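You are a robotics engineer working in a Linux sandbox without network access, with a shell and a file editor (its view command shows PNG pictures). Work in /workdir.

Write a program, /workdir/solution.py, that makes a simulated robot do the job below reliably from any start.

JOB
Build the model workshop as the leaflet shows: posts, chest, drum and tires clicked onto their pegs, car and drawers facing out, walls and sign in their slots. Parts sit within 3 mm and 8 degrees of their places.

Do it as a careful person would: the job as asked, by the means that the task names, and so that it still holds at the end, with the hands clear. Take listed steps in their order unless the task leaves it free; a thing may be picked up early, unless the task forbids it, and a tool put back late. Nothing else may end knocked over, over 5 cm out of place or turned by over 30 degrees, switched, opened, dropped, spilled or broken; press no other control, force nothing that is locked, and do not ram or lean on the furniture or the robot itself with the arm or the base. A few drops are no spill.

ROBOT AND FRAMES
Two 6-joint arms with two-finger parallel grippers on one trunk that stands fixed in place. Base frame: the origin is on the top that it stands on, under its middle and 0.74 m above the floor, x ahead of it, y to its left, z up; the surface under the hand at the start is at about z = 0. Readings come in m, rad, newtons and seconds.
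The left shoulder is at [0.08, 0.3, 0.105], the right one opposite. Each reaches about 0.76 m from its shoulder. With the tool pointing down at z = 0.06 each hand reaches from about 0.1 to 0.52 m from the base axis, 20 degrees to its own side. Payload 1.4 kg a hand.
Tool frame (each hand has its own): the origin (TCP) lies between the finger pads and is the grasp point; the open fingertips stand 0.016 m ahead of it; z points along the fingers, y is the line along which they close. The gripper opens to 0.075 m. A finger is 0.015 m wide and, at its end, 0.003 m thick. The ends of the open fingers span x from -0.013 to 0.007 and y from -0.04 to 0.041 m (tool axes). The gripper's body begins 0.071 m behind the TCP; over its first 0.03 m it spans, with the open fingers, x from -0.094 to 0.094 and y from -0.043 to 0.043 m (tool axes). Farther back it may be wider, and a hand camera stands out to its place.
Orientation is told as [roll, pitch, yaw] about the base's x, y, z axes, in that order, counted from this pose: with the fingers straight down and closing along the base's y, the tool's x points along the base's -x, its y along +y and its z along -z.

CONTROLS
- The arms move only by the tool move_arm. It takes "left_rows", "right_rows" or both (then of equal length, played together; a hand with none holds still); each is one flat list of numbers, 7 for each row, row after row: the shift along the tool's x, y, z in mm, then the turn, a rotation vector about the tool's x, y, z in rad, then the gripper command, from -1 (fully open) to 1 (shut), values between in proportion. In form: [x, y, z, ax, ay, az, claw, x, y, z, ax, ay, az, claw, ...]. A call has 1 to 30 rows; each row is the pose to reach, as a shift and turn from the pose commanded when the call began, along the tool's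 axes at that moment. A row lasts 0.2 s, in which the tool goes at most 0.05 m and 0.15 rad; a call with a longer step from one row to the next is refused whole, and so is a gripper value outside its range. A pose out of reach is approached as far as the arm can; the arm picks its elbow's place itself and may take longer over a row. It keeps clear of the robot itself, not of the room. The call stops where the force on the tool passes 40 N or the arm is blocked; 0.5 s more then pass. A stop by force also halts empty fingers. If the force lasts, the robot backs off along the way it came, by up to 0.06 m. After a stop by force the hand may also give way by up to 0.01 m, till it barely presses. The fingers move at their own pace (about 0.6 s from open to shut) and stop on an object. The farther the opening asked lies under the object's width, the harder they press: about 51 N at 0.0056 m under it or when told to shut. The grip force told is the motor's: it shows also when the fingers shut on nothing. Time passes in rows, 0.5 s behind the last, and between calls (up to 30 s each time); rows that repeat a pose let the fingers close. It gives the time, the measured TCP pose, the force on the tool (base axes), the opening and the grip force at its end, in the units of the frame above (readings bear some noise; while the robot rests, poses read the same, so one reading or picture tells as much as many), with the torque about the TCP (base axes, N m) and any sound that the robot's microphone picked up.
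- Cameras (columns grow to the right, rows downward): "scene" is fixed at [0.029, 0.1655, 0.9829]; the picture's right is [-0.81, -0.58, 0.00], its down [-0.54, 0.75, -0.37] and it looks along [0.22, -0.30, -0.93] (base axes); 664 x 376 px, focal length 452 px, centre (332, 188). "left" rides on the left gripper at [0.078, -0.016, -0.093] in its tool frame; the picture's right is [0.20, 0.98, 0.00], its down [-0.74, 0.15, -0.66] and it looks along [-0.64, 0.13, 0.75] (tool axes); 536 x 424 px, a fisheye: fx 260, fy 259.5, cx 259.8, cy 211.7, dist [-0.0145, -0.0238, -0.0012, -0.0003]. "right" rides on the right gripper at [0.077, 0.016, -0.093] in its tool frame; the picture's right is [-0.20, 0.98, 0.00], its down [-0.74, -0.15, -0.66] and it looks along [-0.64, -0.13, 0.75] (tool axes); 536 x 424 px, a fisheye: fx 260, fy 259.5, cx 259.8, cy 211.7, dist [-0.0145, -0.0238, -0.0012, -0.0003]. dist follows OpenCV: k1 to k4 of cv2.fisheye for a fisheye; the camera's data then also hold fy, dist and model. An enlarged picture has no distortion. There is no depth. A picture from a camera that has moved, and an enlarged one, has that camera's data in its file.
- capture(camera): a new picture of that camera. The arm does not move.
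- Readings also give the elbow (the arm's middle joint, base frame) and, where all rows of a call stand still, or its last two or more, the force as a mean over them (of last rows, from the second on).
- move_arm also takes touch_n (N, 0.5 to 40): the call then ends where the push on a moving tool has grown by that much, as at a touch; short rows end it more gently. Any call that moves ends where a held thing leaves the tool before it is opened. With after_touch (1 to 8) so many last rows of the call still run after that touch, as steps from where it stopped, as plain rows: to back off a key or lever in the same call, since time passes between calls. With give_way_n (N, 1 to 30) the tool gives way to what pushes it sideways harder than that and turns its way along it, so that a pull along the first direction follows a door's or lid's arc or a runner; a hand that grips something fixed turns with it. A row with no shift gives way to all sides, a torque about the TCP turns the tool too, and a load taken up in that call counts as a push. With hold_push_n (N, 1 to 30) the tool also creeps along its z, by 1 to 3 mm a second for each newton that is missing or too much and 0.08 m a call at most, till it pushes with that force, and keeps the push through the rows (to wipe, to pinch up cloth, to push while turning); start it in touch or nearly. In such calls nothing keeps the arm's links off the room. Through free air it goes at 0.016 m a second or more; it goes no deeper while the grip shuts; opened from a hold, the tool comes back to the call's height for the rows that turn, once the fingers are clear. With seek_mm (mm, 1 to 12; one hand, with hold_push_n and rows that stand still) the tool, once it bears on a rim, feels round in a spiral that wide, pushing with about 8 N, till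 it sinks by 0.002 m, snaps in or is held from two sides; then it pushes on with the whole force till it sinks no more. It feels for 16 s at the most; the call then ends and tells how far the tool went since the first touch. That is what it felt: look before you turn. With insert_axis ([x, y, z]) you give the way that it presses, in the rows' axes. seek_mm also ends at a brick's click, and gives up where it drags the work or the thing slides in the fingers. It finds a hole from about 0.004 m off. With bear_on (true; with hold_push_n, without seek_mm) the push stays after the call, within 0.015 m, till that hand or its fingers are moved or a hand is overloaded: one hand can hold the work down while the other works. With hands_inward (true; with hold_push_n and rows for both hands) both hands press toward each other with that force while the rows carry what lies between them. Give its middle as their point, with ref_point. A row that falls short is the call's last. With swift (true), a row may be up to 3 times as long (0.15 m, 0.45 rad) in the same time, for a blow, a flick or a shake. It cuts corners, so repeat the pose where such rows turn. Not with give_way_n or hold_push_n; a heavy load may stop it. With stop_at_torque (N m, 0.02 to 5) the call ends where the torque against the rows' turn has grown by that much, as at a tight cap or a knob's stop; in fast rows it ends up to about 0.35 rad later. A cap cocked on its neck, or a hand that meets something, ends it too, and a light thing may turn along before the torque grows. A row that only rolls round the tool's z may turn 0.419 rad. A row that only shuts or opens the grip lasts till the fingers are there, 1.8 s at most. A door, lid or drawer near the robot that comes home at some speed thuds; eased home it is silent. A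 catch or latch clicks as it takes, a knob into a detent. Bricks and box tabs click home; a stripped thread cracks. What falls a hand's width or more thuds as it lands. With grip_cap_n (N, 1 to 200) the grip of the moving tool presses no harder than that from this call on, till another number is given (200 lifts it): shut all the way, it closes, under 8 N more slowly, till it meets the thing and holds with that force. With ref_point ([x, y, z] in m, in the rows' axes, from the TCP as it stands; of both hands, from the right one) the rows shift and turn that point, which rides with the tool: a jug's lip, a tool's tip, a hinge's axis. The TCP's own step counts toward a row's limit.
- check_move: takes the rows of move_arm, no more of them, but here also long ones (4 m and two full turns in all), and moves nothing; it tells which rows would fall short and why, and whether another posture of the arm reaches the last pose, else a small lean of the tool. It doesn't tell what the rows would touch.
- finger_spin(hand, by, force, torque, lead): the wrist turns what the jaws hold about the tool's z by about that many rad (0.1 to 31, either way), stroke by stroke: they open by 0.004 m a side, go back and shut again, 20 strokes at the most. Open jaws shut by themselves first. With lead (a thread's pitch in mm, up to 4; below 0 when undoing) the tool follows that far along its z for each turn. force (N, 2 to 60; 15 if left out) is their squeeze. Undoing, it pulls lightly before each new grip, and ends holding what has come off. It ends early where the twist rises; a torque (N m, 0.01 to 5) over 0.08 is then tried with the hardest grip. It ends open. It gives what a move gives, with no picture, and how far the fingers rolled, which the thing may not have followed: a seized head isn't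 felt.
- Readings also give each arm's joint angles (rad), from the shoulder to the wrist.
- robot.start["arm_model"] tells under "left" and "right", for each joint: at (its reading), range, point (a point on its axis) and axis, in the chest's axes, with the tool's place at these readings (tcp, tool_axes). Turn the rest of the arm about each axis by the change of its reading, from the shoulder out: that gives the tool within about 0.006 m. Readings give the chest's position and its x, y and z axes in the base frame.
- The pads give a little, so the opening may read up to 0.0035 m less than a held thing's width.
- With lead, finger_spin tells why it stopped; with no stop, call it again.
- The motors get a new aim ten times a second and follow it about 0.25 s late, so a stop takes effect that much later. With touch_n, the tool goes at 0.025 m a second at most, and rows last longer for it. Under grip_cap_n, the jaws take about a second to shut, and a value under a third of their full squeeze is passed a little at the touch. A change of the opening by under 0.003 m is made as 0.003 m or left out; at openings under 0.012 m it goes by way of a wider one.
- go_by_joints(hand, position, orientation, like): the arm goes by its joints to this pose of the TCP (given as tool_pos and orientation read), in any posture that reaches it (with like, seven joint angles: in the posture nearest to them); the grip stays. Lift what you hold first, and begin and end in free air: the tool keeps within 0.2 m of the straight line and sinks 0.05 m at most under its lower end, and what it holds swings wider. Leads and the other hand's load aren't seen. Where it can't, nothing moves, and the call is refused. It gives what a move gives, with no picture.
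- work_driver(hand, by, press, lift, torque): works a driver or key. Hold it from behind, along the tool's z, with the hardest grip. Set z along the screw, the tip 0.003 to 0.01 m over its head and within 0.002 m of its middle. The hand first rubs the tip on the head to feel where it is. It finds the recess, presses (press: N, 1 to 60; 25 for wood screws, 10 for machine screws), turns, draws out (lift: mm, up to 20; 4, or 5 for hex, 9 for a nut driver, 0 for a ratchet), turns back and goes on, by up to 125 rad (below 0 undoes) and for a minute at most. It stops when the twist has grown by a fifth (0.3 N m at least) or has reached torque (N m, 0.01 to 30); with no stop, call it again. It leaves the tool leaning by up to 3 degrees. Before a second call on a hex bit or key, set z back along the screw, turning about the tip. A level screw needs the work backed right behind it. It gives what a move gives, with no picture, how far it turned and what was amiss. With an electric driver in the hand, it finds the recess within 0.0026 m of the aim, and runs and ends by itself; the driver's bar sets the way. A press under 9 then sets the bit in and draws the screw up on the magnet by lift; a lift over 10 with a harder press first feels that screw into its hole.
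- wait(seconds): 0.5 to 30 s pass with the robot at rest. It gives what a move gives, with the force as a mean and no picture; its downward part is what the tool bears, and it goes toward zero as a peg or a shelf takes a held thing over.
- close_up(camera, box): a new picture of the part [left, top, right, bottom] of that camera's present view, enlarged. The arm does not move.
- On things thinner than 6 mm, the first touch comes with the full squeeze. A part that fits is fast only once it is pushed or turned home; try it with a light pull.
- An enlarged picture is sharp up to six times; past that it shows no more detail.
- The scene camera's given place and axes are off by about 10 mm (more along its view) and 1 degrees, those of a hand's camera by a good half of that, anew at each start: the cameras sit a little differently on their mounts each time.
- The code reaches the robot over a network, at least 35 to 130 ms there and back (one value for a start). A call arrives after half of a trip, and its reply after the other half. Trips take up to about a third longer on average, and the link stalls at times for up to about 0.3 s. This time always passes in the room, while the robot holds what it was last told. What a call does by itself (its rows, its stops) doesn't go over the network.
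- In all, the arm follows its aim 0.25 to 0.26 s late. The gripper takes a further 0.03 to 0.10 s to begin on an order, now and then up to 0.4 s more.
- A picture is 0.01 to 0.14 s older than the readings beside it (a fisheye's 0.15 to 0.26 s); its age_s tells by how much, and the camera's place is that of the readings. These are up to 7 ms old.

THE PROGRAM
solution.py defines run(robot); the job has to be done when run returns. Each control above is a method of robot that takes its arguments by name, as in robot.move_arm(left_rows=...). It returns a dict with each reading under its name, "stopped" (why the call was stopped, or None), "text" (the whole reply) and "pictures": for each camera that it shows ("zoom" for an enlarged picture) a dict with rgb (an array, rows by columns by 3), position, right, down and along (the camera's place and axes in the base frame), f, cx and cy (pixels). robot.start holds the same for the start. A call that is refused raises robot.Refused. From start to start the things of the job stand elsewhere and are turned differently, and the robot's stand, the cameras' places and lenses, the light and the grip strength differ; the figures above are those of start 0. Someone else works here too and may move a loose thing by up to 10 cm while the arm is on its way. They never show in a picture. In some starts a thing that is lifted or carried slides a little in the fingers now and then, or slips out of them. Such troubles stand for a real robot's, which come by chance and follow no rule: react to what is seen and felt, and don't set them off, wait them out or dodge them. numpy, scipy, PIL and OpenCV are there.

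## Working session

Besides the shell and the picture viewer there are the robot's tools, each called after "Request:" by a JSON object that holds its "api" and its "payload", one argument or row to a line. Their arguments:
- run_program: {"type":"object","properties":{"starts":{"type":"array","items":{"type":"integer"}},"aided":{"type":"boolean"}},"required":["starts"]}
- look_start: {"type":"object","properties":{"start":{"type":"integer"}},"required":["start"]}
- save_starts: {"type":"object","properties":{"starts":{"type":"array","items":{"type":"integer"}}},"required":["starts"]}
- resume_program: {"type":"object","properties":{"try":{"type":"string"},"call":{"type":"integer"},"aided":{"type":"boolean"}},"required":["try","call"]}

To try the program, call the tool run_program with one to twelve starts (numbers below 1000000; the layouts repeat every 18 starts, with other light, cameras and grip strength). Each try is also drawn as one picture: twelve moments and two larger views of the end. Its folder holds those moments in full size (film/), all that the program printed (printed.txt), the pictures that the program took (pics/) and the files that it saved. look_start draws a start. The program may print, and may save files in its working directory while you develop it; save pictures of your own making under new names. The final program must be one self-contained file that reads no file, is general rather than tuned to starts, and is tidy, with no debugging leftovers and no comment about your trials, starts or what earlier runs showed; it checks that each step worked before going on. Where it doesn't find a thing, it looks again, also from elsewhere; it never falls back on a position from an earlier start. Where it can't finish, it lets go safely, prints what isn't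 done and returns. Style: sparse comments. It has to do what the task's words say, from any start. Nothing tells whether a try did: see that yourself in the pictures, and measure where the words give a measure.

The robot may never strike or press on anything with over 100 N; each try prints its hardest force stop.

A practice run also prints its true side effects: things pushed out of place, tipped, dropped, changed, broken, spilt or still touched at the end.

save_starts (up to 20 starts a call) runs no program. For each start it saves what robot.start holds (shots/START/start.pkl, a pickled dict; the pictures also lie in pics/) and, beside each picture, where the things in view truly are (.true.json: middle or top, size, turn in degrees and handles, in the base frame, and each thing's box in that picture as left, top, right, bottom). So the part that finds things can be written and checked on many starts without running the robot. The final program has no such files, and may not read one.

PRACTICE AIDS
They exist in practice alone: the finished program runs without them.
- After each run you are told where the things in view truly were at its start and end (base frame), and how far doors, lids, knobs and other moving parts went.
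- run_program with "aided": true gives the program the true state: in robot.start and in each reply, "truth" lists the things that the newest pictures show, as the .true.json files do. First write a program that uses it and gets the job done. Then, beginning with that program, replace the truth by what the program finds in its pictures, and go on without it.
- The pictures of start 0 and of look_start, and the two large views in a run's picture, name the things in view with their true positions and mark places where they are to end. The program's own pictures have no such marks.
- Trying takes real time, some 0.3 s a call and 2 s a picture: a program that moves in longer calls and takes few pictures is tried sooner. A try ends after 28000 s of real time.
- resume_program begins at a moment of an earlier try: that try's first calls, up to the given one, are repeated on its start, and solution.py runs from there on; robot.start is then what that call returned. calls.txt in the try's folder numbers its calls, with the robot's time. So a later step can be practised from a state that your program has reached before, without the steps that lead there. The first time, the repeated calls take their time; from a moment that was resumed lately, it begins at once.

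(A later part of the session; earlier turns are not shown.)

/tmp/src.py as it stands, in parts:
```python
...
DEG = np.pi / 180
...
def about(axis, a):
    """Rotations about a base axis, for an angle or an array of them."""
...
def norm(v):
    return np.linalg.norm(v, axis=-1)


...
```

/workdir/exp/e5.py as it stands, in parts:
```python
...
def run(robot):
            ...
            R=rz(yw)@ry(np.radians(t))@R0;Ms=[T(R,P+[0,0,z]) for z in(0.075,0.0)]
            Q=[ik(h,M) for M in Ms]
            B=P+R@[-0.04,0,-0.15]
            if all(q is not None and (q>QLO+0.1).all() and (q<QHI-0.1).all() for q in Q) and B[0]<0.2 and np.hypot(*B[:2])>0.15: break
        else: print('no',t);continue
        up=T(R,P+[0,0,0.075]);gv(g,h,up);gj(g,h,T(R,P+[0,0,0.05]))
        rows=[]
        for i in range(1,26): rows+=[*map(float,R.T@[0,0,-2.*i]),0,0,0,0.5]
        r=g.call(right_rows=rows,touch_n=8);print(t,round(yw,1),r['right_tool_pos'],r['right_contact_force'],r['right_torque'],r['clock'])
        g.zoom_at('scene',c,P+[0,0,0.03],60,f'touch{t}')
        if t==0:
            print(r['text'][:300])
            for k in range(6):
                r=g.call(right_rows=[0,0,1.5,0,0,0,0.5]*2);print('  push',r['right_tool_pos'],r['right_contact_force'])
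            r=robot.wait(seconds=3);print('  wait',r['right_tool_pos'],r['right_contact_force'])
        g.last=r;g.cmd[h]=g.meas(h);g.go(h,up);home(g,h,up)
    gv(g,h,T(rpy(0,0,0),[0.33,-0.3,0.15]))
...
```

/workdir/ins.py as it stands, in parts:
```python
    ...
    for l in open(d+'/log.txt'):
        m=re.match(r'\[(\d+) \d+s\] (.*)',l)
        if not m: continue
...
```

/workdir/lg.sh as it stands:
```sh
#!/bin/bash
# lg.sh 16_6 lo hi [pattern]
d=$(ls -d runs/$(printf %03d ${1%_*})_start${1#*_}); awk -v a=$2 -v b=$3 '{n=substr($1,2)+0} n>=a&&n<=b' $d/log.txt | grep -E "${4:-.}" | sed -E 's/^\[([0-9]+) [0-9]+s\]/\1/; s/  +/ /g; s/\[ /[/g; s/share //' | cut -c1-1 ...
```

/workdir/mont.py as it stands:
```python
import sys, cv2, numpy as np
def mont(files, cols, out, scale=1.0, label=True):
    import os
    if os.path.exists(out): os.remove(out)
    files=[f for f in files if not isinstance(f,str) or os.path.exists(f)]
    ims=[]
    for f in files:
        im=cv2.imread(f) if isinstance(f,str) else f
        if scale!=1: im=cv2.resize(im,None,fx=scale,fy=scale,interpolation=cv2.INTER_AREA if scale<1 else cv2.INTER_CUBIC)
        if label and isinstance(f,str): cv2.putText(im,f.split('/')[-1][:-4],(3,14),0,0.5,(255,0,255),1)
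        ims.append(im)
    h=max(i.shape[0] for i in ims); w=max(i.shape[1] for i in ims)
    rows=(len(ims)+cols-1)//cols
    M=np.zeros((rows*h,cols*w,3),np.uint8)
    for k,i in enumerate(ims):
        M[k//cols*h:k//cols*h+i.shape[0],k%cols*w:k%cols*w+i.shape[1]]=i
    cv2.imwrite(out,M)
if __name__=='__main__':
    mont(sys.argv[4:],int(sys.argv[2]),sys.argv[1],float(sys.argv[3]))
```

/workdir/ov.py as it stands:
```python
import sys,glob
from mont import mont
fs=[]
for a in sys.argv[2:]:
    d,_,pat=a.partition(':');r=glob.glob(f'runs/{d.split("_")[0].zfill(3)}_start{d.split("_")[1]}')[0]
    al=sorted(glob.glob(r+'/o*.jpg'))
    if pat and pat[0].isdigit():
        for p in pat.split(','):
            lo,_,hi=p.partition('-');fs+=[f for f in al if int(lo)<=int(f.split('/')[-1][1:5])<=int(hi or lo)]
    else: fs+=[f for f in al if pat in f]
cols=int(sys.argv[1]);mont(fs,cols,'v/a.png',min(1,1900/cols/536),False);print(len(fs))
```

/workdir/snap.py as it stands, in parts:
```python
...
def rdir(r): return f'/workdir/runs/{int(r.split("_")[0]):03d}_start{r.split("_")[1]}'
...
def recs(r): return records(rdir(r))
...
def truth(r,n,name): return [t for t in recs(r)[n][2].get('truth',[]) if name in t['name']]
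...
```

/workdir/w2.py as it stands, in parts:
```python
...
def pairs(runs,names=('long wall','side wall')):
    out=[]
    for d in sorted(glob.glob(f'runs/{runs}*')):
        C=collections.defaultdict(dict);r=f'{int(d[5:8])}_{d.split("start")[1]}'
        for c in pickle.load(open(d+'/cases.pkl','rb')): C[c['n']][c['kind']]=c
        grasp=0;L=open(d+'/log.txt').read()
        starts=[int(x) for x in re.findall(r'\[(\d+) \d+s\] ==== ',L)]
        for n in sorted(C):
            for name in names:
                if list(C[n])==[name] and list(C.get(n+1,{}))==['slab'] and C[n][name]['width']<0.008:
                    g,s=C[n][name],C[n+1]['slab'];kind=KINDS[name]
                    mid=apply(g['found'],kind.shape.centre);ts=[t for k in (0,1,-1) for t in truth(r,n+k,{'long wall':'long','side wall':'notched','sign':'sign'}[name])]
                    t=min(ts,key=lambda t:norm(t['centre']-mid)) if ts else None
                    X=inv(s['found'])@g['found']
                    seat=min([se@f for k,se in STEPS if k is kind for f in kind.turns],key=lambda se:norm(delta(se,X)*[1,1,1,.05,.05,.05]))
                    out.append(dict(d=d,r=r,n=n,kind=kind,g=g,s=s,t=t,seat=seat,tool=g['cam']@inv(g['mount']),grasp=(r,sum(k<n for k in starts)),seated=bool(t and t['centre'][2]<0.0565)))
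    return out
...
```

View /workdir/v/a.png

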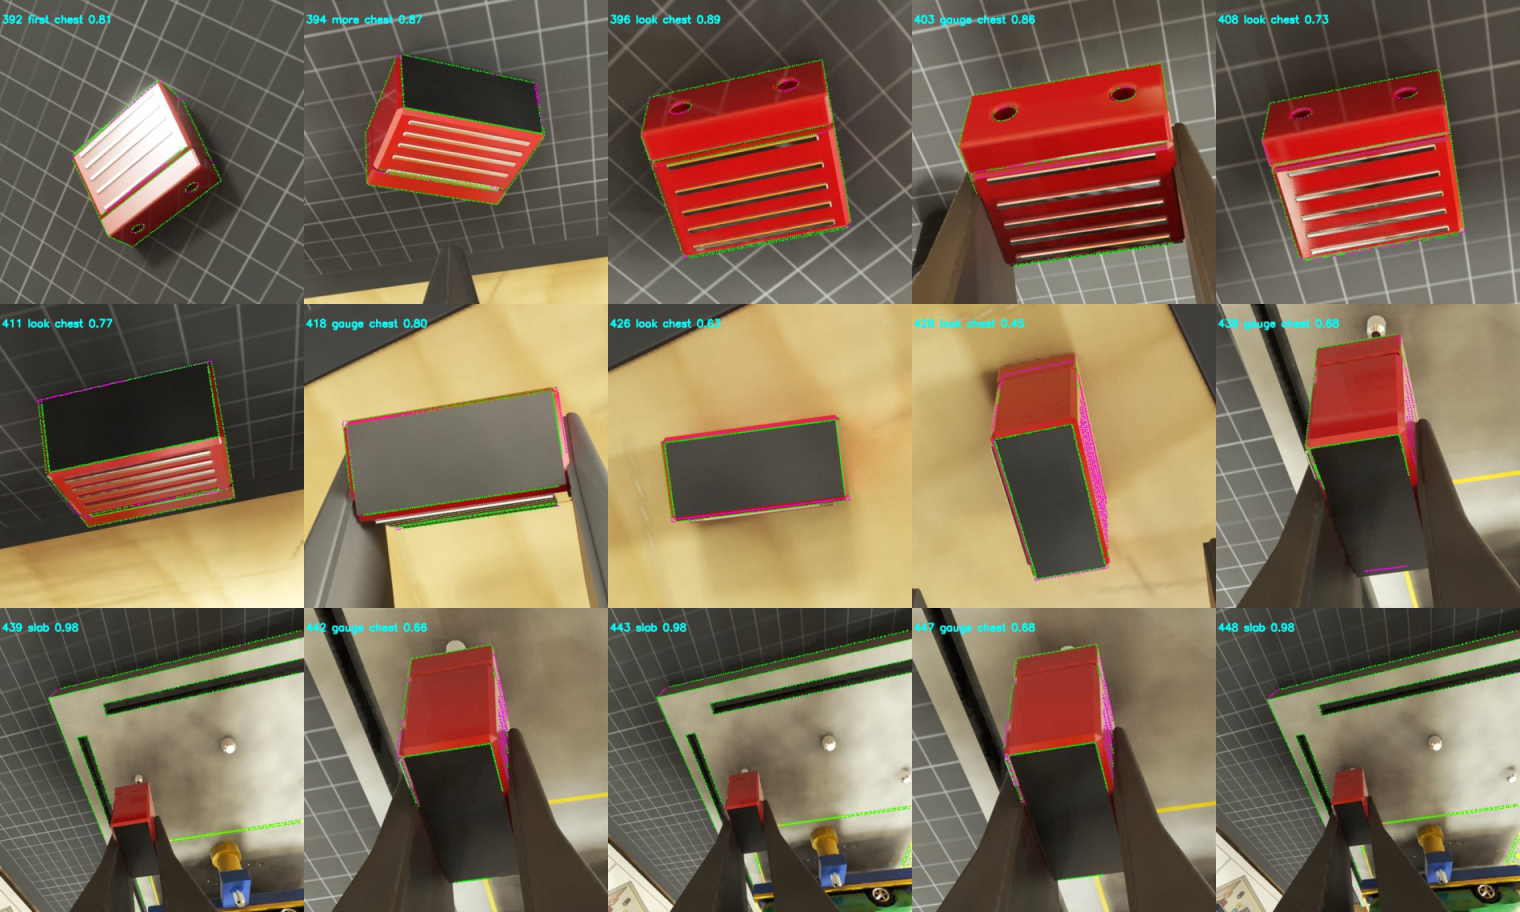

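```bash
cd /workdir && for s in 11 16 23 9 12; do echo "# $s"; ./lg.sh 18_$s 0 2000 "(first|more|none|look|identified|spots|inspected) sign|shut [0-4]\.|TROUBLE.*sign" | head -12|cut -c1-110; done; ./py ov.py 4 18_13:70,75,801,804 18_11:"none sign" 18_16:660-674 18_23:783-788; python3 -c "
import cv2;i=cv2.imread('v/a.png');cv2.imwrite('v/a.png',cv2.resize(i,None,fx=0.8,fy=0.8,interpolation=cv2.INTER_AREA))"
```

```text
# 11
81 none sign 0.00 n 0 [0.336 0.124 0.021]
81 spots sign [[0.374, -0.239, 0.014], [0.439, 0.132, 0.014], [0.232, 0.11, 0.014]]
83 none sign 0.00 n 0 [0.336 0.121 0.018]
86 none sign 0.00 n 0 [0.378 -0.239 0.018]
88 first sign 0.45 n 117 [-52, 12]
91 more sign 0.23 n 49 [-25]
91 identified sign -25 [0.378 -0.291 0.016] [0.007 -0.022 1. ] [-0.149 0.989 0.007]
94 none sign 0.00 n 0 [0.439 0.132 0.014]
96 first sign 0.40 n 35 [0]
98 more sign 0.42 n 65 [3]
100 more sign 0.29 n 73 [-24]
100 identified sign -24 [0.296 0.107 0.021] [-0.007 0.007 1. ] [-0.99 0.139 -0.007]
# 16
72 first sign 0.41 n 25 [1]
74 more sign 0.14 n 9 [-17]
76 more sign 0.29 n 37 [-30]
76 identified sign -30 [0.42 0.247 0.02 ] [0.008 -0.003 1. ] [-0.767 0.641 0.008]
76 spots sign [[0.337, -0.23, 0.014], [0.291, 0.187, 0.014], [0.495, 0.184, 0.014]]
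78 none sign 0.00 n 0 [0.391 0.183 0.018]
81 first sign 0.56 n 100 [-15, -5, 28]
83 more sign 0.50 n 108 [49, -31]
83 identified sign 49 [0.392 -0.237 0.016] [-0.016 0.042 0.999] [0.994 -0.113 -0.016]
467 shut 4.2 [0.24 0.57 0.63 -0.16 -0.11 0.06]
513 shut 4.2 [-0.16 -0.22 -0.84 -0.08 0.19 -0.18]
524 shut 4.2 [0.41 0.63 -0.38 0.14 0.08 -0.2 ]
# 23
74 none sign 0.00 n 0 [0.36 0.148 0.021]
74 spots sign [[0.339, -0.228, 0.014], [0.256, 0.131, 0.014], [0.457, 0.158, 0.014]]
76 none sign 0.00 n 0 [0.358 0.143 0.018]
78 none sign 0.00 n 0 [0.266 0.384 0.018]
81 first sign 0.34 n 62 [-28, -11, -10]
83 more sign 0.54 n 106 [17, -2, -60]
85 more sign 0.42 n 109 [22, -22]
88 more sign 0.37 n 85 [15]
90 more sign 0.55 n 109 [45]
90 identified sign 45 [0.39 -0.216 0.014] [0.017 0.02 1. ] [0.987 0.157 0.017]
497 shut 4.4 [0.42 -0.49 -0.37 0.11 -0.07 0.12]
661 shut 4.4 [0.58 0.13 -0.23 -0.33 0.42 -0.2 ]
# 9
67 none sign 0.00 n 0 [0.327 0.203 0.021]
67 spots sign [[0.307, -0.164, 0.014]]
69 first sign 0.79 n 167 [-6, 82]
69 identified sign 82 [0.333 0.37 0.016] [0.001 0.022 1. ] [-0.999 0.052 0.001]
492 shut 4.3 [0.35 0.13 -0.34 -0.06 0.12 -0.36]
537 shut 4.3 [0.15 0.44 0.71 0.07 0.27 0.02]
566 shut 4.3 [0.23 0.06 0.41 0.05 -0.14 -0.51]
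647 look sign 0.93 n 164 [-0.46 1.49 -0.03 1. 0.92 -0.68]
653 shut 4.0 [0.17 -0.55 -0.23 0.2 -0.13 0.32]
686 look sign 0.83 n 172 [0.14 -0.28 0.05 -0.48 -0.03 -0.4 ]
686 inspected sign 1.7 0.3
701 look sign 0.83 n 244 [0.89 -3.39 0.64 0.48 0.13 0.04]
# 12
65 none sign 0.00 n 0 [0.355 0.225 0.021]
65 spots sign [[0.395, -0.177, 0.014], [0.475, 0.109, 0.014], [0.41, -0.496, 0.014]]
67 first sign 0.97 n 306 [59, 179]
67 identified sign 179 [0.471 0.124 0.016] [-0.003 -0.014 1. ] [-0.067 0.998 -0.003]
488 shut 4.4 [0.35 -0.11 -0.75 -0.1 -0.01 -0.26]
523 shut 4.4 [0.56 -0.01 0.04 0.09 0.18 0.18]
568 shut 4.4 [0.43 -0.28 0.17 0.06 0.13 -0.06]
633 look sign 0.82 n 154 [-1.12 -1.1 -0.44 0.1 1.08 0.23]
637 shut 4.2 [-0. -0.15 0.46 -0.04 0.1 0.05]
661 look sign 0.89 n 168 [-0.14 -0.66 -1.15 -0.78 1.19 -0.39]
661 inspected sign 1.8 1.3
679 look sign 0.88 n 262 [1.58 -0.87 -1.11 0.88 0.35 0.38]
26
```

View /workdir/v/a.png

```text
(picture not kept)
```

```bash
cd /workdir && cat src/c_vision.py
```

```text
# ---------------------------------------------------------------- pictures

# Middle hue and half width (degrees), the saturations between which the colour sets in, and their slope away from wood.
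HUES = {"yellow": (47, 13, 0.47, 0.62, 0.017), "orange": (21, 10, 0.45, 0.65, -0.02), "red": (357, 14, 0.15, 0.5, 0),
        "blue": (220, 22, 0.15, 0.45, 0), "green": (128, 35, 0.15, 0.45, 0)}


def disc(size):
    return cv2.getStructuringElement(cv2.MORPH_ELLIPSE, (size, size))


class View:
    """A picture with its lens and the pose of its camera."""

    def __init__(self, picture, T):
        self.rgb = picture["rgb"].astype(np.float32) / 255
        self.f = np.array([picture["f"], picture.get("fy", picture["f"])])
        self.c = np.array([picture["cx"], picture["cy"]])
        self.dist = picture["dist"] if picture.get("model") == "fisheye" else None
        self.size = np.array(self.rgb.shape[1::-1])
        self.T = T
        self.cues = {}

    @property
    def eye(self):
        return self.T[:3, 3]

    def shrunk(self, by):
        small = copy.copy(self)
        small.size = np.int32(self.size / by)
        small.rgb, small.cues = cv2.resize(self.rgb, small.size, interpolation=cv2.INTER_AREA), {}
        small.f, small.c = np.array([self.f, self.c]) * small.size / self.size
        return small

    def bend(self, a):
        k, b = self.dist, a * a
        return a * (1 + b * (k[0] + b * (k[1] + b * (k[2] + b * k[3]))))

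    def project(self, P):
        d = (np.asarray(P) - self.eye) @ self.T[:3, :3]
        if self.dist is None:
            return self.c + self.f * d[..., :2] / np.maximum(d[..., 2:], 1e-4)
        r = np.maximum(norm(d[..., :2]), 1e-9)
        a = np.minimum(np.arctan2(r, d[..., 2]), 1.5)
        return self.c + self.f * d[..., :2] * (self.bend(a) / r)[..., None]

    def rays(self, uv):
        m = (np.asarray(uv, float) - self.c) / self.f
        if self.dist is not None:
            r, grid = np.maximum(norm(m), 1e-9), np.linspace(0, 1.5, 400)
            m = m * (np.tan(np.interp(r, self.bend(grid), grid)) / r)[..., None]
        return unit(np.concatenate([m, np.ones_like(m[..., :1])], -1)) @ self.T[:3, :3].T

    def scale(self, shape, T):
        """Pixels to the metre at the near side of a shape."""
        eye = apply(inv(T), self.eye)
        return self.f[0] / max(norm(eye - np.clip(eye, shape.lo, shape.hi)), 0.08)

    def on_level(self, uv, z):
        D = self.rays(uv)
        return self.eye + D * ((z - self.eye[2]) / np.minimum(D[..., 2], -1e-3))[..., None]

    def shows(self, uv, margin=3):
        ok = ((uv > margin) & (uv < self.size - margin)).all(-1)
        return ok if self.dist is None else ok & (norm(uv - self.c) < 0.97 * self.f[0] - margin)

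    def cue(self, name):
        if name not in self.cues:
            self.cues[name] = self.make_cue(name)
        return self.cues[name]

    def make_cue(self, name):
        if name == "smooth":
            return cv2.GaussianBlur(self.rgb, (0, 0), 0.7)
        if name == "hsv":
            return cv2.cvtColor(self.cue("smooth"), cv2.COLOR_RGB2HSV)
        if name == "any":
            return np.sqrt(self.cue("smooth") + 0.02)
        r, g, b = cv2.split(self.cue("smooth"))
        if name in ("light", "dark"):
            light = np.sqrt((r + g + b) / 3 + 0.02)
            return 2 * light if name == "light" else -2 * light
        if name == "paint":
            return 2 * (np.minimum(r, g) - b) / (np.maximum(r, g) + 0.1)
        hue, sat, val = cv2.split(self.cue("hsv"))
        if name == "rubber":
            small = cv2.resize(val, np.int32(self.size * 180 / self.f), interpolation=cv2.INTER_AREA)
            core = cv2.morphologyEx(cv2.medianBlur(small, 3), cv2.MORPH_OPEN, disc(7))
            around = cv2.morphologyEx(core, cv2.MORPH_CLOSE, disc(25))
            core = cv2.morphologyEx(core, cv2.MORPH_CLOSE, disc(7))
            return cv2.resize(np.float32(ramp(core / (around + 0.01), 0.93, 0.7)), self.size)
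        middle, half, lo, hi, slope = HUES[name]
        off = wrap(hue - middle, 360)
        return np.float32(ramp(np.abs(off), half + 5, half - 2) * ramp(sat + slope * off, lo, hi) * ramp(val, 0.06, 0.14))

    def read(self, name, uv):
        uv = np.asarray(uv, np.float32) - 0.5
        if uv.ndim == 2:
            return self.read(name, uv[:, None] + 0.5)[:, 0]
        return cv2.remap(self.cue(name), uv, None, cv2.INTER_LINEAR, borderMode=cv2.BORDER_REPLICATE)


class Shape:
    """Convex pieces and flat marks."""

    def __init__(self, solids, marks=(), creases=0.3):
        self.solids, self.marks, self.creases = list(solids), list(marks), creases
        self.points = np.vstack([s.points for s in self.solids])
        self.lo, self.hi = self.points.min(0), self.points.max(0)
        self.centre = (self.lo + self.hi) / 2
        self.radius = norm(self.points - self.centre).max()

    def entry(self, T, eye, D, grow=0.0, colour=None):
        eye, D = apply(inv(T), eye), D @ T[:3, :3]
        t = np.full(len(D), np.inf)
        for s in self.solids:
            if colour is None or s.colour == colour:
                to = s.centre - eye
                near = np.flatnonzero(norm(np.cross(D, to)) < (s.radius + 2 * abs(grow)) * norm(D))
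                if len(near):
                    t[near] = np.minimum(t[near], s.entry(eye, D[near], grow))
        return t

    def edges(self, eye):
        """The edges that face the eye, as ends, outward ways, cues, weights and whether they are rims."""
        A, B, O, cue, weight, rim = [], [], [], [], [], []
        for s in self.solids:
            if s.colour is None:
                continue
            front = (s.n @ eye + s.d > 0)[s.sides]
            outline = front[:, 0] != front[:, 1]
            keep = outline | (front[:, 0] & s.sharp & (self.creases > 0))
            A += list(s.ends[keep, 0])
            B += list(s.ends[keep, 1])
            O += list(s.n[s.sides[keep]].sum(1))
            cue += [s.colour if o else "any" for o in outline[keep]]
            weight += [1.0 if o else self.creases for o in outline[keep]]
            rim += list(outline[keep])
        for a, b, away, facing, name, w in self.marks:
            if facing @ unit(eye - a) > 0.08:
                for store, value in zip((A, B, O, cue, weight, rim), (a, b, away, name, w, False)):
                    store.append(value)
        return [np.array(v) for v in (A, B, O, cue, weight, rim)]


class Contour:
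    """Points on the visible edges of a shape in one view."""

    def __init__(self, shape, T, view, blockers=(), spacing=5.0):
        self.view, self.uv = view, ()
        A, B, O, cue, weight, rim = shape.edges(apply(inv(T), view.eye))
        if not len(A):
            return
        length = norm(B - A)
        ends = np.cumsum(length)
        step = max(0.5 * spacing / view.scale(shape, T), ends[-1] / 6000)
        at = np.arange(step / 2, ends[-1], step)
        e = np.searchsorted(ends, at)
        P = apply(T, B[e] + (A[e] - B[e]) * ((ends[e] - at) / length[e])[:, None])
        uv = view.project(P)
        along = view.project(P + unit(B - A)[e] @ T[:3, :3].T * step) - uv
        shown = view.shows(uv) & ((P - view.eye) @ view.T[:3, 2] > 0.01)
        keep = np.diff(np.cumsum(norm(along) * shown) // spacing, prepend=0) > 0
        keep[keep] = shape.entry(T, view.eye, P[keep] - view.eye, -0.1 * MM) > 0.999
        for other, at_pose, grow in blockers:
            keep[keep] = other.entry(at_pose, view.eye, P[keep] - view.eye, grow) > 1
        P, uv, e, n = P[keep], uv[keep], e[keep], unit(along[keep, ::-1] * [1, -1])
        n *= np.where(((view.project(P + O[e] @ T[:3, :3].T * 1e-4) - uv) * n).sum(1) < 0, -1, 1)[:, None]
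        self.cue, self.weight = cue[e].astype("U8"), weight[e]
        beside = view.rays(uv + 2 * n)
        for colour in set(self.cue[rim[e]]):
            inner = np.flatnonzero(rim[e] & (self.cue == colour))
            inner = inner[np.isfinite(shape.entry(T, view.eye, beside[inner], colour=colour))]
            self.cue[inner] = "any"
            self.weight[inner] *= shape.creases
        keep = self.weight > 0.05
        self.cue, self.weight, self.edge = self.cue[keep], self.weight[keep], e[keep]
        self.local, self.uv, self.n = apply(inv(T), P[keep]), uv[keep], n[keep]

    def contrast(self, shifts, gap=1.0):
        """How edge-like the picture is at each point, for each of its shifts."""
        out, at = np.zeros(shifts.shape[:2], np.float32), self.uv[:, None] + shifts
        n, side = self.n[:, None], self.n[:, None, ::-1] * [1, -1]

        def fall(name, i, by):
            return sum(self.view.read(name, at[i] + k * side[i] - by * n[i])
                       - self.view.read(name, at[i] + k * side[i] + by * n[i]) for k in (-1, 1)) / 2

        for name in set(self.cue):
            i = np.flatnonzero(self.cue == name)
            if name == "any":
                out[i] = 1.2 * norm(fall("any", i, gap))
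            elif name in HUES:
                out[i] = 3 * norm(fall("any", i, gap)) * (0.08 + np.clip(1.5 * fall(name, i, gap + 1), 0, 1))
            else:
                out[i] = np.maximum(fall(name, i, gap), 0)
        return out

    def scan(self, reach):
        self.step = max(0.5, reach / 24)
        self.s = np.arange(-int(reach / self.step) - 1, int(reach / self.step) + 2) * self.step
        self.strength = self.contrast(self.s[:, None] * self.n[:, None], max(1.0, self.step))

    def offsets(self, T):
        return ((self.view.project(apply(T, self.local)) - self.uv) * self.n).sum(1)

    def slopes(self, T):
        P = apply(T, self.local)
        uv = self.view.project(P)
        G = np.stack([((self.view.project(P + 1e-5 * e) - uv) * self.n).sum(1) for e in np.eye(3)], 1) / 1e-5
        return np.c_[G, np.cross(P - T[:3, 3], G)]

    def peaks(self, offsets, width):
        """The edge that each point most likely belongs to, and how sure that is."""
        S = self.strength
        top = (S[:, 1:-1] >= S[:, :-2]) & (S[:, 1:-1] > S[:, 2:])
        merit = top * np.sqrt(S[:, 1:-1]) * np.exp(-0.5 * ((self.s[1:-1] - offsets[:, None]) / width) ** 2)
        i, k = np.arange(len(S)), merit.argmax(1) + 1
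        a, b, c = S[i, k - 1], S[i, k], S[i, k + 1]
        fine = np.clip(0.5 * (c - a) / np.maximum(2 * b - a - c, 1e-6), -0.5, 0.5)
        return self.s[k] + fine * self.step, ramp(b, 0.03, 0.15) * (merit.max(1) > 0)


class Fit:
    """A pose with the share of edges that back it, their number, their lead over the rest, and its covariance."""

    def __init__(self, T, share=0.0, count=0.0, cov=None, contours=()):
        self.T, self.share, self.count, self.cov, self.contours = T, share, count, cov, contours
        self.evidence = count * (1 - 0.4 / share) if share > 0 else -50.0


def spread(mm, deg):
    return np.diag(np.r_[np.broadcast_to(mm, 3) * MM, np.broadcast_to(deg, 3) * DEG] ** 2)


def about_point(cov, T, point, axes=np.eye(3)):
    """The covariance of the pose T, from one that holds for turns about a point, along the given axes."""
    A = np.kron(np.eye(2), axes)
    A[:3, 3:] = np.cross(np.eye(3), T[:3, 3] - point).T @ axes
    return A @ cov @ A.T


def sweep(shape, T, cov, view, blockers, reach, count=3):
    """The shifts of the pose, by up to `reach` pixels, at which its edges meet the picture's best."""
    small = view.shrunk(max(reach / 20, 1))
    contour = Contour(shape, T, small, blockers, max(3.0, small.size[0] / 50))
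    if len(contour.uv) < 8:
        return []
    grid = np.stack(np.meshgrid(*[np.linspace(-1, 1, 31)] * 2), -1) * min(reach, 20)
    S = contour.contrast(np.broadcast_to(grid.reshape(-1, 2), (len(contour.uv), 31 * 31, 2)), 1.5)
    merit = cv2.GaussianBlur((contour.weight @ (S / (S + 0.2))).reshape(31, 31), (0, 0), 0.7)
    tops = merit == cv2.dilate(merit, np.ones((5, 5), np.uint8))
    middle = apply(T, contour.local.mean(0))
    J = (small.project(middle + 1e-5 * np.eye(3)) - small.project(middle)).T / 1e-5
    move = cov[:3, :3] @ J.T @ inv(J @ cov[:3, :3] @ J.T)
    return [shift(*(move @ d)) @ T for d in grid[tops][np.argsort(-merit[tops])[:count]]]


def search(contours, T, mean, cov, count):
    """The best few poses within the scanned reach, by mean shift from many starts."""
    J, S = np.vstack([c.slopes(T) for c in contours]), np.vstack([c.strength for c in contours])
    w, s, step = np.concatenate([c.weight for c in contours]), contours[0].s, contours[0].step
    peaks = (S == cv2.dilate(S, np.ones((1, 3), np.uint8))) * S ** 2 / (S ** 2 + 0.02)
    info, off, rows = inv(cov), delta(mean, T), np.arange(len(J))
    JJ = (J[:, :, None] * J[:, None]).reshape(-1, 36)
    C = inv(info + (w @ JJ).reshape(6, 6) / w.sum() / (0.4 * s[-1]) ** 2)
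    D = np.random.default_rng(0).normal(size=(80, 6)) @ np.linalg.cholesky(C).T
    D[0] = 0
    for width in np.geomspace(s[-1] / 4, max(s[-1] / 14, 1.2), 4):
        K = np.exp(-0.5 * ((s[:, None] - s) / width) ** 2)
        mass = peaks @ K + 1e-9
        goal = (peaks * s) @ K / mass
        for _ in range(4):
            k = np.clip(np.rint((D @ J.T - s[0]) / step).astype(int), 0, len(s) - 1)
            pull = w * ramp(mass[rows, k], 0.02, 0.8)
            H, g = (pull @ JJ).reshape(-1, 6, 6), (pull * goal[rows, k]) @ J
            D = np.linalg.solve(H + 8 * width ** 2 * info, (g - 8 * width ** 2 * info @ off)[..., None])[..., 0]
    merit, kept = pull.sum(1) - ((D + off) @ info * (D + off)).sum(1), []
    for d in D[np.argsort(-merit)]:
        if len(kept) < count and all(norm(J @ (d - other)) > 1.5 * width * len(J) ** 0.5 for other in kept):
            kept.append(d)
    return [nudge(T, d) for d in kept]


def likeliest(fits, mean, cov):
    return max(fits, key=lambda f: f.evidence - delta(mean, f.T) @ inv(cov) @ delta(mean, f.T))


def fit(shape, T, cov, views, blockers=(), reach=(12, 5), mean=None, branches=2):
    """Fits the shape's edges to the views, from T, which is known to within cov."""
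    mean, info, r = T if mean is None else mean, inv(cov), reach[0]
    contours = [Contour(shape, T, v, blockers, 7.0 if r > 6 else 4.0) for v in views]
    contours = [c for c in contours if len(c.uv)]
    if sum(len(c.uv) for c in contours) < 8:
        return Fit(T, cov=cov)
    for c in contours:
        c.scan(r)
    if r > 6:
        return likeliest([fit(shape, start, cov, views, blockers, reach[1:], mean, 1)
                          for start in search(contours, T, mean, cov, branches)], mean, cov)
    for width in (r, r / 2, r / 3, r / 4, 1.0):
        H, g = info.copy(), -info @ delta(mean, T)
        for c in contours:
            now = c.offsets(T)
            goal, sure = c.peaks(now, max(width, 1.5))
            c.miss = goal - now
            c.backed = sure * ramp(np.abs(c.miss), 2.2, 1.2)
            w = 0.5 * c.weight * sure / (1 + (c.miss / max(width, 1.0)) ** 2) ** 2
            J = c.slopes(T)
            H += J.T @ (J * w[:, None])
            g += J.T @ (w * c.miss)
        T = nudge(T, np.linalg.solve(H, g))
    if len(reach) > 1:
        return fit(shape, T, cov, views, blockers, reach[1:], mean)
    count = sum(c.weight @ c.backed for c in contours)
    return Fit(T, count / sum(c.weight.sum() for c in contours), count, inv(H), contours)
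```

```bash
cd /workdir && ./lg.sh 18_11 0 600 "tires" | cut -c1-130|head; echo; ./lg.sh 18_22 0 700 "tires" | cut -c1-150|head -24; echo; ./lg.sh 18_16 145 192 | grep -v "   miss"|cut -c1-120; cat > t44.py <<'E'
from snap import *
r='18_16'
for n in range(186,191):
    nm,k,x=recs(r)[n];h='left'
    print(r,n,nm,len(k.get(h+'_rows',[]))//7,x.get(h+'_tool_pos'),x.get('left_joint angles'),x['text'][:200] if n==189 else '')
for r,n in (('18_12',216),('18_26',621),('18_26',626)):
    print(recs(r)[n][2]['text'][:300],recs(r)[n][2].get('right_joint angles'))
E
./py t44.py
```

```text
207 spots tires [[0.398, -0.268, 0.023], [0.406, 0.247, 0.023], [0.468, 0.001, 0.023], [0.441, 0.14, 0.023], [0.29, -0.28, 0.023],
209 none tires 0.00 n 0 [0.398 -0.268 0.023]
212 first tires 0.76 n 63 [16, 27, 29, 30]
214 more tires 0.58 n 82 [56, 53, 54, 14, 6, 27]
215 identified tires 56 [0.409 0.245 0.008] [-0.966 -0.259 -0.001] [0.258 0.022 -0.966]
571 ==== stuck tires

85 spots tires [[0.477, -0.244, 0.023], [0.508, -0.029, 0.023], [0.507, 0.013, 0.023], [0.527, 0.266, 0.023], [0.327, 0.298, 0.023], [0.448, 0.144, 0.
87 first tires 0.75 n 79 [20, 20, 20, 37]
89 more tires 0.32 n 59 [23, -17]
92 more tires 0.21 n 47 [-18, -22]
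94 more tires 0.44 n 76 [-11, -54]
96 more tires 0.32 n 69 [-29]
96 identified tires -29 [0.479 -0.261 0.009] [1. -0.002 0.003] [-0.001 0.003 1. ]
98 none tires 0.00 n 0 [0.508 -0.029 0.023]
100 none tires 0.00 n 0 [0.507 0.013 0.023]
117 spots tires [[0.477, -0.241, 0.023], [0.323, 0.21, 0.023], [0.245, -0.225, 0.023], [0.448, 0.142, 0.023], [0.517, -0.024, 0.023], [0.267, 0.188, 0
119 first tires 0.70 n 81 [18, 19, 33, 35]
121 more tires 0.32 n 56 [22, -3, 3, 1]
124 more tires 0.19 n 43 [-23, -9, -17, -29]
126 more tires 0.18 n 28 [-44, -74, -12, -53]
128 more tires 0.34 n 52 [-22, -62]
128 identified tires -22 [0.487 -0.264 0.017] [1. 0.004 0.005] [0.004 0.005 1. ]
131 first tires 0.67 n 62 [24, 24, 25, 25]
133 more tires 0.25 n 43 [0, -20, -54, 11]
135 more tires 0.28 n 32 [-4, -1, -21]
137 more tires 0.36 n 43 [-6, -5, -10]
139 more tires 0.14 n 11 [-25, -11, -41]
139 identified tires -11 [0.322 0.201 0.011] [-0.995 -0.097 -0.003] [-0.097 0.007 -0.995]
142 first tires 0.50 n 34 [5, 6, 6, 7]
144 more tires 0.22 n 14 [-5, -4, -12, -5, -49, -43, -43, -43, -45]

146 gauge post 0.83 n 178 [-0.91 0.04 0.31 -0.18 0.48 0.05]
147 slab 0.86 n 980 [1.11 -0.51 0.49 0.01 -0.05 -0.14]
147 miss [0.05 0.09 9.04 0.05 0.09 9.04] [-0.11 -0.77 -0.06] [0.1 0. -0.4]
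148 light
148 miss [0.54 -0.28 -1.6 0.54 -0.28 -1.6 ] [-0.34 -1.06 -0.18] [-0.2 -1. 5.3]
151 gauge post 0.72 n 155 [1.15 0.12 -0.53 0.3 -0.51 -0.01]
152 slab 0.86 n 926 [-1.17 0.33 -0.14 -0.12 -0.52 0.2 ]
152 eased
152 miss [-0.19 0.14 0.84 -0.19 0.14 0.84] [0.25 -0.03 -0.17] [-1. -2.2 -0.1]
153 SOUND snap
153 pushed 14 True [1.2 -0.4 14.3]
154 HOME post 0
155 opened [-0.31 0.11 0.29 0.12 0.17 -0.01] [0.7 0.6 1. ]
156 ==== post left spot 5.2 (0, 40) (0, 37) tilt 42
160 look post 0.93 n 288 [-0.53 -1.87 -0.32 0.23 0.03 -0.29]
164 shut 17.1 [0.91 -0.09 0.41 -0.27 0.09 -0.02]
165 TROUBLE the grip on the post is amiss
170 first post 0.82 n 215 [-48, -45, 108, 110]
170 identified post 110 [0.179 -0.084 0.008] [-0.995 0. -0.104] [-0.083 -0.062 -0.995]
170 ==== post left spot 5.3 (1, 40) (1, 37) tilt 42
174 look post 0.93 n 299 [0.5 -1.45 0.28 0.55 0.43 -0.18]
178 shut 15.9 [0.29 -0.61 0.49 -0.03 0.07 -0.12]
182 gauge post 0.72 n 144 [0.64 -0.14 0.63 -0.29 0.45 -0.51]
186 opened [5.19 -5.71 2.49 -2.81 -1.78 -0.3 ] [2.5 -5.2 1.1]
188 look post 0.83 n 209 [7.37 7.83 -0.1 0.49 0.79 -0.88]
188 ==== post right seat 0.0 (0, 30) (0, 30) tilt 0
189 TROUBLE the left arm was held up on its way
189 ==== post left seat 0.0 (0, 30) (0, 30) tilt 0
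191 look post 0.64 n 170 [-0.62 -2.65 -1.05 -0.45 -0.62 -0.14]
18_16 186 move_arm 4 [0.2379, 0.0777, 0.044] [0.407, 0.33, 0.0, 2.073, 0.988, 0.902, 1.112] 
18_16 187 move_arm 5 [0.2357, 0.0799, 0.0642] [0.412, 0.279, 0.0, 2.037, 1.08, 0.927, 1.124] 
18_16 188 close_up 0 None None 
18_16 189 move_arm 23 [0.2184, 0.3863, 0.2335] [-0.398, -0.459, 0.0, 1.74, 1.436, 1.7, 0.073] clock: 417.4
left_tool_pos: [0.2184, 0.3863, 0.2335]
left_orientation: [0.096, -0.434, 0.478]
left_contact_force: [-0.6, -0.2, -2.0]
left_torque: [0.04, -0.02, 0.04]
left_width: 0.0429
left_gripper_fo
18_16 190 move_arm 15 [0.2344, 0.0812, 0.0776] [0.796, 0.131, 0.0, 1.869, 1.117, 1.593, 0.822] 
clock: 402.7
left_tool_pos: [0.2192, 0.3876, 0.2129]
left_orientation: [0.004, -0.442, 0.496]
left_contact_force: [-0.7, -0.7, -0.9]
left_torque: [0.07, -0.02, -0.01]
left_width: 0.0426
left_gripper_force: 0.2
left_joint angles: [-0.499, -0.503, 0.0, 1.85, 1.351, 1.574, -0.002]
left_elbow: [-0.034,  [0.799, 0.946, 0.0, 0.574, 1.475, 1.627, 0.721]
clock: 1003.5
left_tool_pos: [0.2214, 0.3871, 0.2135]
left_orientation: [0.002, -0.443, 0.506]
left_contact_force: [-0.1, -0.7, -0.9]
left_torque: [-0.01, -0.03, -0.01]
left_width: 0.0344
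left_gripper_force: 0.1
left_joint angles: [-0.492, -0.496, 0.0, 1.847, 1.349, 1.578, 0.014]
left_elbow: [-0.033 [0.237, -0.319, 0.0, 2.381, 0.391, 0.913, 1.686]
clock: 1019.9
left_tool_pos: [0.2214, 0.387, 0.2135]
left_orientation: [0.002, -0.443, 0.506]
left_contact_force: [0.1, -0.4, -0.3]
left_torque: [-0.02, -0.03, 0.03]
left_width: 0.0344
left_gripper_force: 0.1
left_joint angles: [-0.492, -0.496, 0.0, 1.847, 1.349, 1.578, 0.014]
left_elbow: [-0.033, 0 [0.361, 0.14, 0.0, 1.679, 1.136, 0.812, -0.829]
```

```bash
cd /workdir && cat > t45.py <<'E'
from snap import *
import re,sys
r,lo,hi,name=sys.argv[1],int(sys.argv[2]),int(sys.argv[3]),sys.argv[4]
last=None
for l in open(rdir(r)+'/log.txt'):
    m=re.match(r'\[(\d+) \d+s\] (.*)',l)
    if not m or not lo<=int(m[1])<=hi: continue
    n=int(m[1]);t=re.sub(' +',' ',m[2])
    if ' miss' in t:
        if n==last: continue
        last=n;v=[float(x) for x in re.findall(r'-?\d+\.\d*(?:e[-+]\d+)?',t)]
        S=truth(r,n,'slab');W=truth(r,n,name)
        if not(S and W): continue
        S=S[0];R=about(2,-S['yaw']*DEG);W=min(W,key=lambda w:norm(np.subtract(w['centre'],recs(r)[n][2].get('right_tool_pos') or S['centre']))*0+abs(norm(np.subtract(w['centre'],S['centre'])[:2])-0.1)-w['centre'][2])
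        print(n,'est',np.round([(v[0]+v[3])/2,v[1],v[4],(v[2]+v[5])/2],1),'F',np.round(v[-3:]),'true',np.round(R@np.subtract(W['centre'],S['centre'])*1000-[0,0,40]),round(W['yaw']-S['yaw'])%180,W['tilt'],[x['tilt'] for x in truth(r,n,'long')])
    elif not re.match('slab|gauge|eased',t): print(n,t[:80])
E
./py t45.py 18_17 660 900 notched | head -70
```

```text
664 est [ 0.   0.1  0.6 11. ] F [-0. -0.  0.] true [-110.   -1.   11.] 90 1 [5]
665 light
665 est [-0.2 -0.7 -0.   6.8] F [-1.  0.  5.] true [-110.   -1.    8.] 90 2 [5]
666 rubbed
666 est [-0.3 -0.3  0.6  6.8] F [-4.  2.  2.] true [-110.   -1.    7.] 90 2 [5]
666 MISSED side wall 1
669 est [-1.5 -1.4 -0.5 12.5] F [-3.  2. -1.] true [-109.   -2.   13.] 90 2 [5]
675 est [-7.2  1.2  1.  12.4] F [ 2. -2.  0.] true [-111.   -5.   13.] 90 1 [5]
688 est [-0.1  1.3  1.1 11.6] F [-2.  1. -2.] true [-111.    1.   13.] 90 1 [5]
693 est [ 2.2 -0.  -0.2 11.8] F [-1.  0. -1.] true [-110.   -0.   13.] 90 1 [5]
697 est [-3.   1.   1.3 11.4] F [2. 0. 1.] true [-111.   -1.   12.] 90 1 [5]
708 est [ 4.1 -1.4 -1.6 10. ] F [ 3. -1. -0.] true [-109.    2.   10.] 90 1 [5]
717 light
717 est [-0.6 -1.5 -1.6  7.5] F [ 4. -2.  6.] true [-109.   -3.    8.] 90 1 [5]
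718 rubbed
718 est [-0.8 -0.6 -0.3  7.3] F [-3.  1. -0.] true [-110.   -2.    8.] 90 1 [5]
718 MISSED side wall 2
721 est [-1.7 -0.9 -0.5 13.7] F [-2.  0. -1.] true [-109.   -3.   13.] 90 1 [5]
726 witness side wall share 0.95 n 373 [-2.86 -0.4 -0.6 -0.13 1.12 0.14]
726 est [-6.4  0.5  1.  13.4] F [ 0.  1. -2.] true [-110.   -4.   13.] 90 1 [5]
736 witness side wall share 0.95 n 368 [-0.29 -0.25 0.49 -0.1 -0.64 0.08]
736 est [-0.4  0.7  0.6 11.2] F [ 0. -1. -1.] true [-111.    1.   11.] 90 0 [5]
748 witness side wall share 0.95 n 370 [-2.74 0.05 -0.37 0.13 1.08 0.15]
748 est [-1.1 -1.1 -0.7 10.6] F [ 0.  1. -2.] true [-110.   -0.   10.] 90 0 [5]
752 witness side wall share 0.96 n 366 [-2.84 -0.03 -0.36 0.14 1.13 0.1 ]
752 est [-0.  -0.3 -0.1 11.3] F [ 3. -0. -0.] true [-110.    1.   11.] 90 0 [5]
753 light
753 est [0.5 0.7 1.  5. ] F [ 0. -0.  1.] true [-110.    2.    6.] 90 1 [5]
754 rubbed
754 est [ 0.8  0.2  0.4 -0.4] F [-3.  2. -1.] true [-110.    2.    0.] 90 1 [5]
760 witness side wall share 0.95 n 302 [-3. -0.16 -0.12 -0.17 0.9 0.04]
760 est [-0.2  0.3 -0.   0.3] F [-1.  1. -1.] true [-110.    2.    1.] 90 1 [5]
760 HOME side wall 3
762 opened [-1.28 1.03 -0.87 -0. 0.32 0.05] [ 2.8 -1.8 -0.1]
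765 look side wall share 0.94 n 242 [ 0.62 -0.55 -0.37 -0.36 -0.43 0.24]
765 inspected side wall 0.7 0.6
765 ==== side wall left seat 0.0 (1, 29) (1, 29) tilt 6
767 look side wall share 0.80 n 237 [ 1.52 1.96 -0.38 0.64 -0.7 0.05]
771 shut 4.4 [-0.02 0.63 -0.55 -0.07 -0.05 0.09]
776 est [-8.2 -0.6  1.6 21. ] F [-0.  2.  0.] true [110. -10.  23.] 91 0 [5]
780 est [-4.6  1.1  0.4 12.7] F [-0.  1.  1.] true [109.  -6.  14.] 89 0 [5]
791 est [ 1.5  0.1 -0.2 11.7] F [ 2. -1.  0.] true [110.   0.  13.] 90 1 [5]
797 est [-1.8  0.5  0.2 10. ] F [-0.  1. -1.] true [109.  -2.  12.] 90 0 [5]
804 est [ 0.9  0.1  0.3 11.2] F [ 1. -2.  0.] true [110.  -1.  13.] 90 1 [5]
809 est [-0.  -0.2  0.  11.1] F [-0.  2. -2.] true [110.  -1.  14.] 90 1 [5]
810 light
810 est [-0.9 -1.2 -1.2  6.6] F [ 2. -3.  8.] true [111.  -2.   9.] 90 0 [5]
811 rubbed
811 est [-0.8 -1.  -0.   5.8] F [-2.  0.  3.] true [111.  -2.   9.] 90 1 [5]
811 MISSED side wall 0
814 est [-2.2 -1.3 -0.7 13.1] F [-0.  0. -2.] true [111.  -3.  15.] 90 1 [5]
819 est [-3.6  0.4  0.3 13.7] F [-1.  2. -1.] true [109.  -6.  15.] 90 1 [5]
830 est [-2.1  1.   1.2  9.6] F [-0. -2.  0.] true [109.  -2.  13.] 90 0 [5]
838 est [ 1.  -0.2 -0.2 12.1] F [-0.  0. -1.] true [110.  -2.  14.] 90 2 [5]
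848 est [-1.1  1.1  1.  10.2] F [-2.  2. -1.] true [109.  -1.  13.] 90 0 [5]
859 est [ 0.7 -0.5 -0.5 11.9] F [ 1. -1. -0.] true [110.  -2.  14.] 90 1 [5]
863 light
863 est [-0.6 -0.8 -0.1  6.4] F [-1. -1.  4.] true [111.  -2.   9.] 90 1 [5]
864 rubbed
864 est [-0.6 -0.4  1.2  6.1] F [-2.  1.  4.] true [110.  -2.   8.] 90 1 [5]
864 MISSED side wall 1
867 est [-3.3 -0.5  0.3 12.6] F [-2.  0. -1.] true [110.  -4.  14.] 90 2 [5]
874 est [-3.4  0.4  0.3 13.4] F [ 1. -2. -0.] true [109.  -5.  14.] 90 0 [5]
881 witness side wall share 0.94 n 446 [ 0.3 -0.87 3.81 -1.07 -1.65 -0.2 ]
881 est [-1.1  0.8  1.2 12.9] F [-2.  2. -1.] true [109.  -2.  12.] 90 0 [5]
889 witness side wall share 0.94 n 451 [-0.76 -0.8 2.13 -0.98 -0.58 -0.36]
889 est [ 0.2 -1.1 -0.7 11. ] F [ 1. -2.  1.] true [111.  -1.  10.] 90 0 [5]
895 witness side wall share 0.95 n 452 [-3.88 -0.84 1.88 -0.96 1.76 0. ]
895 est [ 0.2  1.   0.1 10.6] F [ 0.  1. -0.] true [109.  -1.   9.] 90 1 [5]
```

```bash
cd /workdir && ./lg.sh 18_22 144 900 "identified tires"|cut -c1-100; ./py ov.py 6 18_11:212,214 18_22:87-96,119-121,131,133,142; python3 -c "
import cv2;i=cv2.imread('v/a.png');cv2.imwrite('v/a.png',cv2.resize(i,None,fx=0.85,fy=0.85,interpolation=cv2.INTER_AREA))"; cat > t44.py <<'E'
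from snap import *
for r,n in (('18_16',189),('18_12',216),('18_26',621),('18_26',626)):
    print([l for l in recs(r)[n][2]['text'].split('\n') if not l.startswith(('left_','right_','clock','chest'))])
E
./py t44.py | cut -c1-600
```

```text
151 identified tires -21 [0.24 -0.202 0.01 ] [-1. 0.022 0.01 ] [0.007 0.022 -1. ]
181 identified tires 3 [0.356 0.149 0.012] [0.967 0.25 0.053] [-0.25 -0.051 0.967]
189 identified tires -35 [0.273 0.34 0.009] [-0.998 0.06 -0.024] [-0.022 0.06 -0.998]
210 identified tires -24 [0.528 -0.013 0.011] [-1. 0.002 -0.004] [-0.003 -0.004 -1. ]
221 identified tires -33 [0.341 0.15 0.011] [0.928 0.37 -0.049] [-0.368 0.064 0.928]
228 identified tires -59 [0.24 -0.214 0.01 ] [-0.999 -0.003 -0.035] [-0.032 -0.015 -0.999]
654 identified tires 85 [0.478 -0.242 0.014] [0. 0. 1.] [1. 0.003 0. ]
12
["left joints allow a turn about the tool's z of: [2.443, -2.269]"]
['right hand out of reach, approached as far as the arm can: row 1 (row 1: joint 4 at its end (1 is at the shoulder); short by 0.007 m and 0.017 rad)', "right joints allow a turn about the tool's z of: [1.222, 0.0]"]
["right joints allow a turn about the tool's z of: [0.349, -4.014]", 'stops so far: 1, the hardest at 45 N']
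["right joints allow a turn about the tool's z of: [2.967, -1.222]", 'stops so far: 1, the hardest at 45 N']
```

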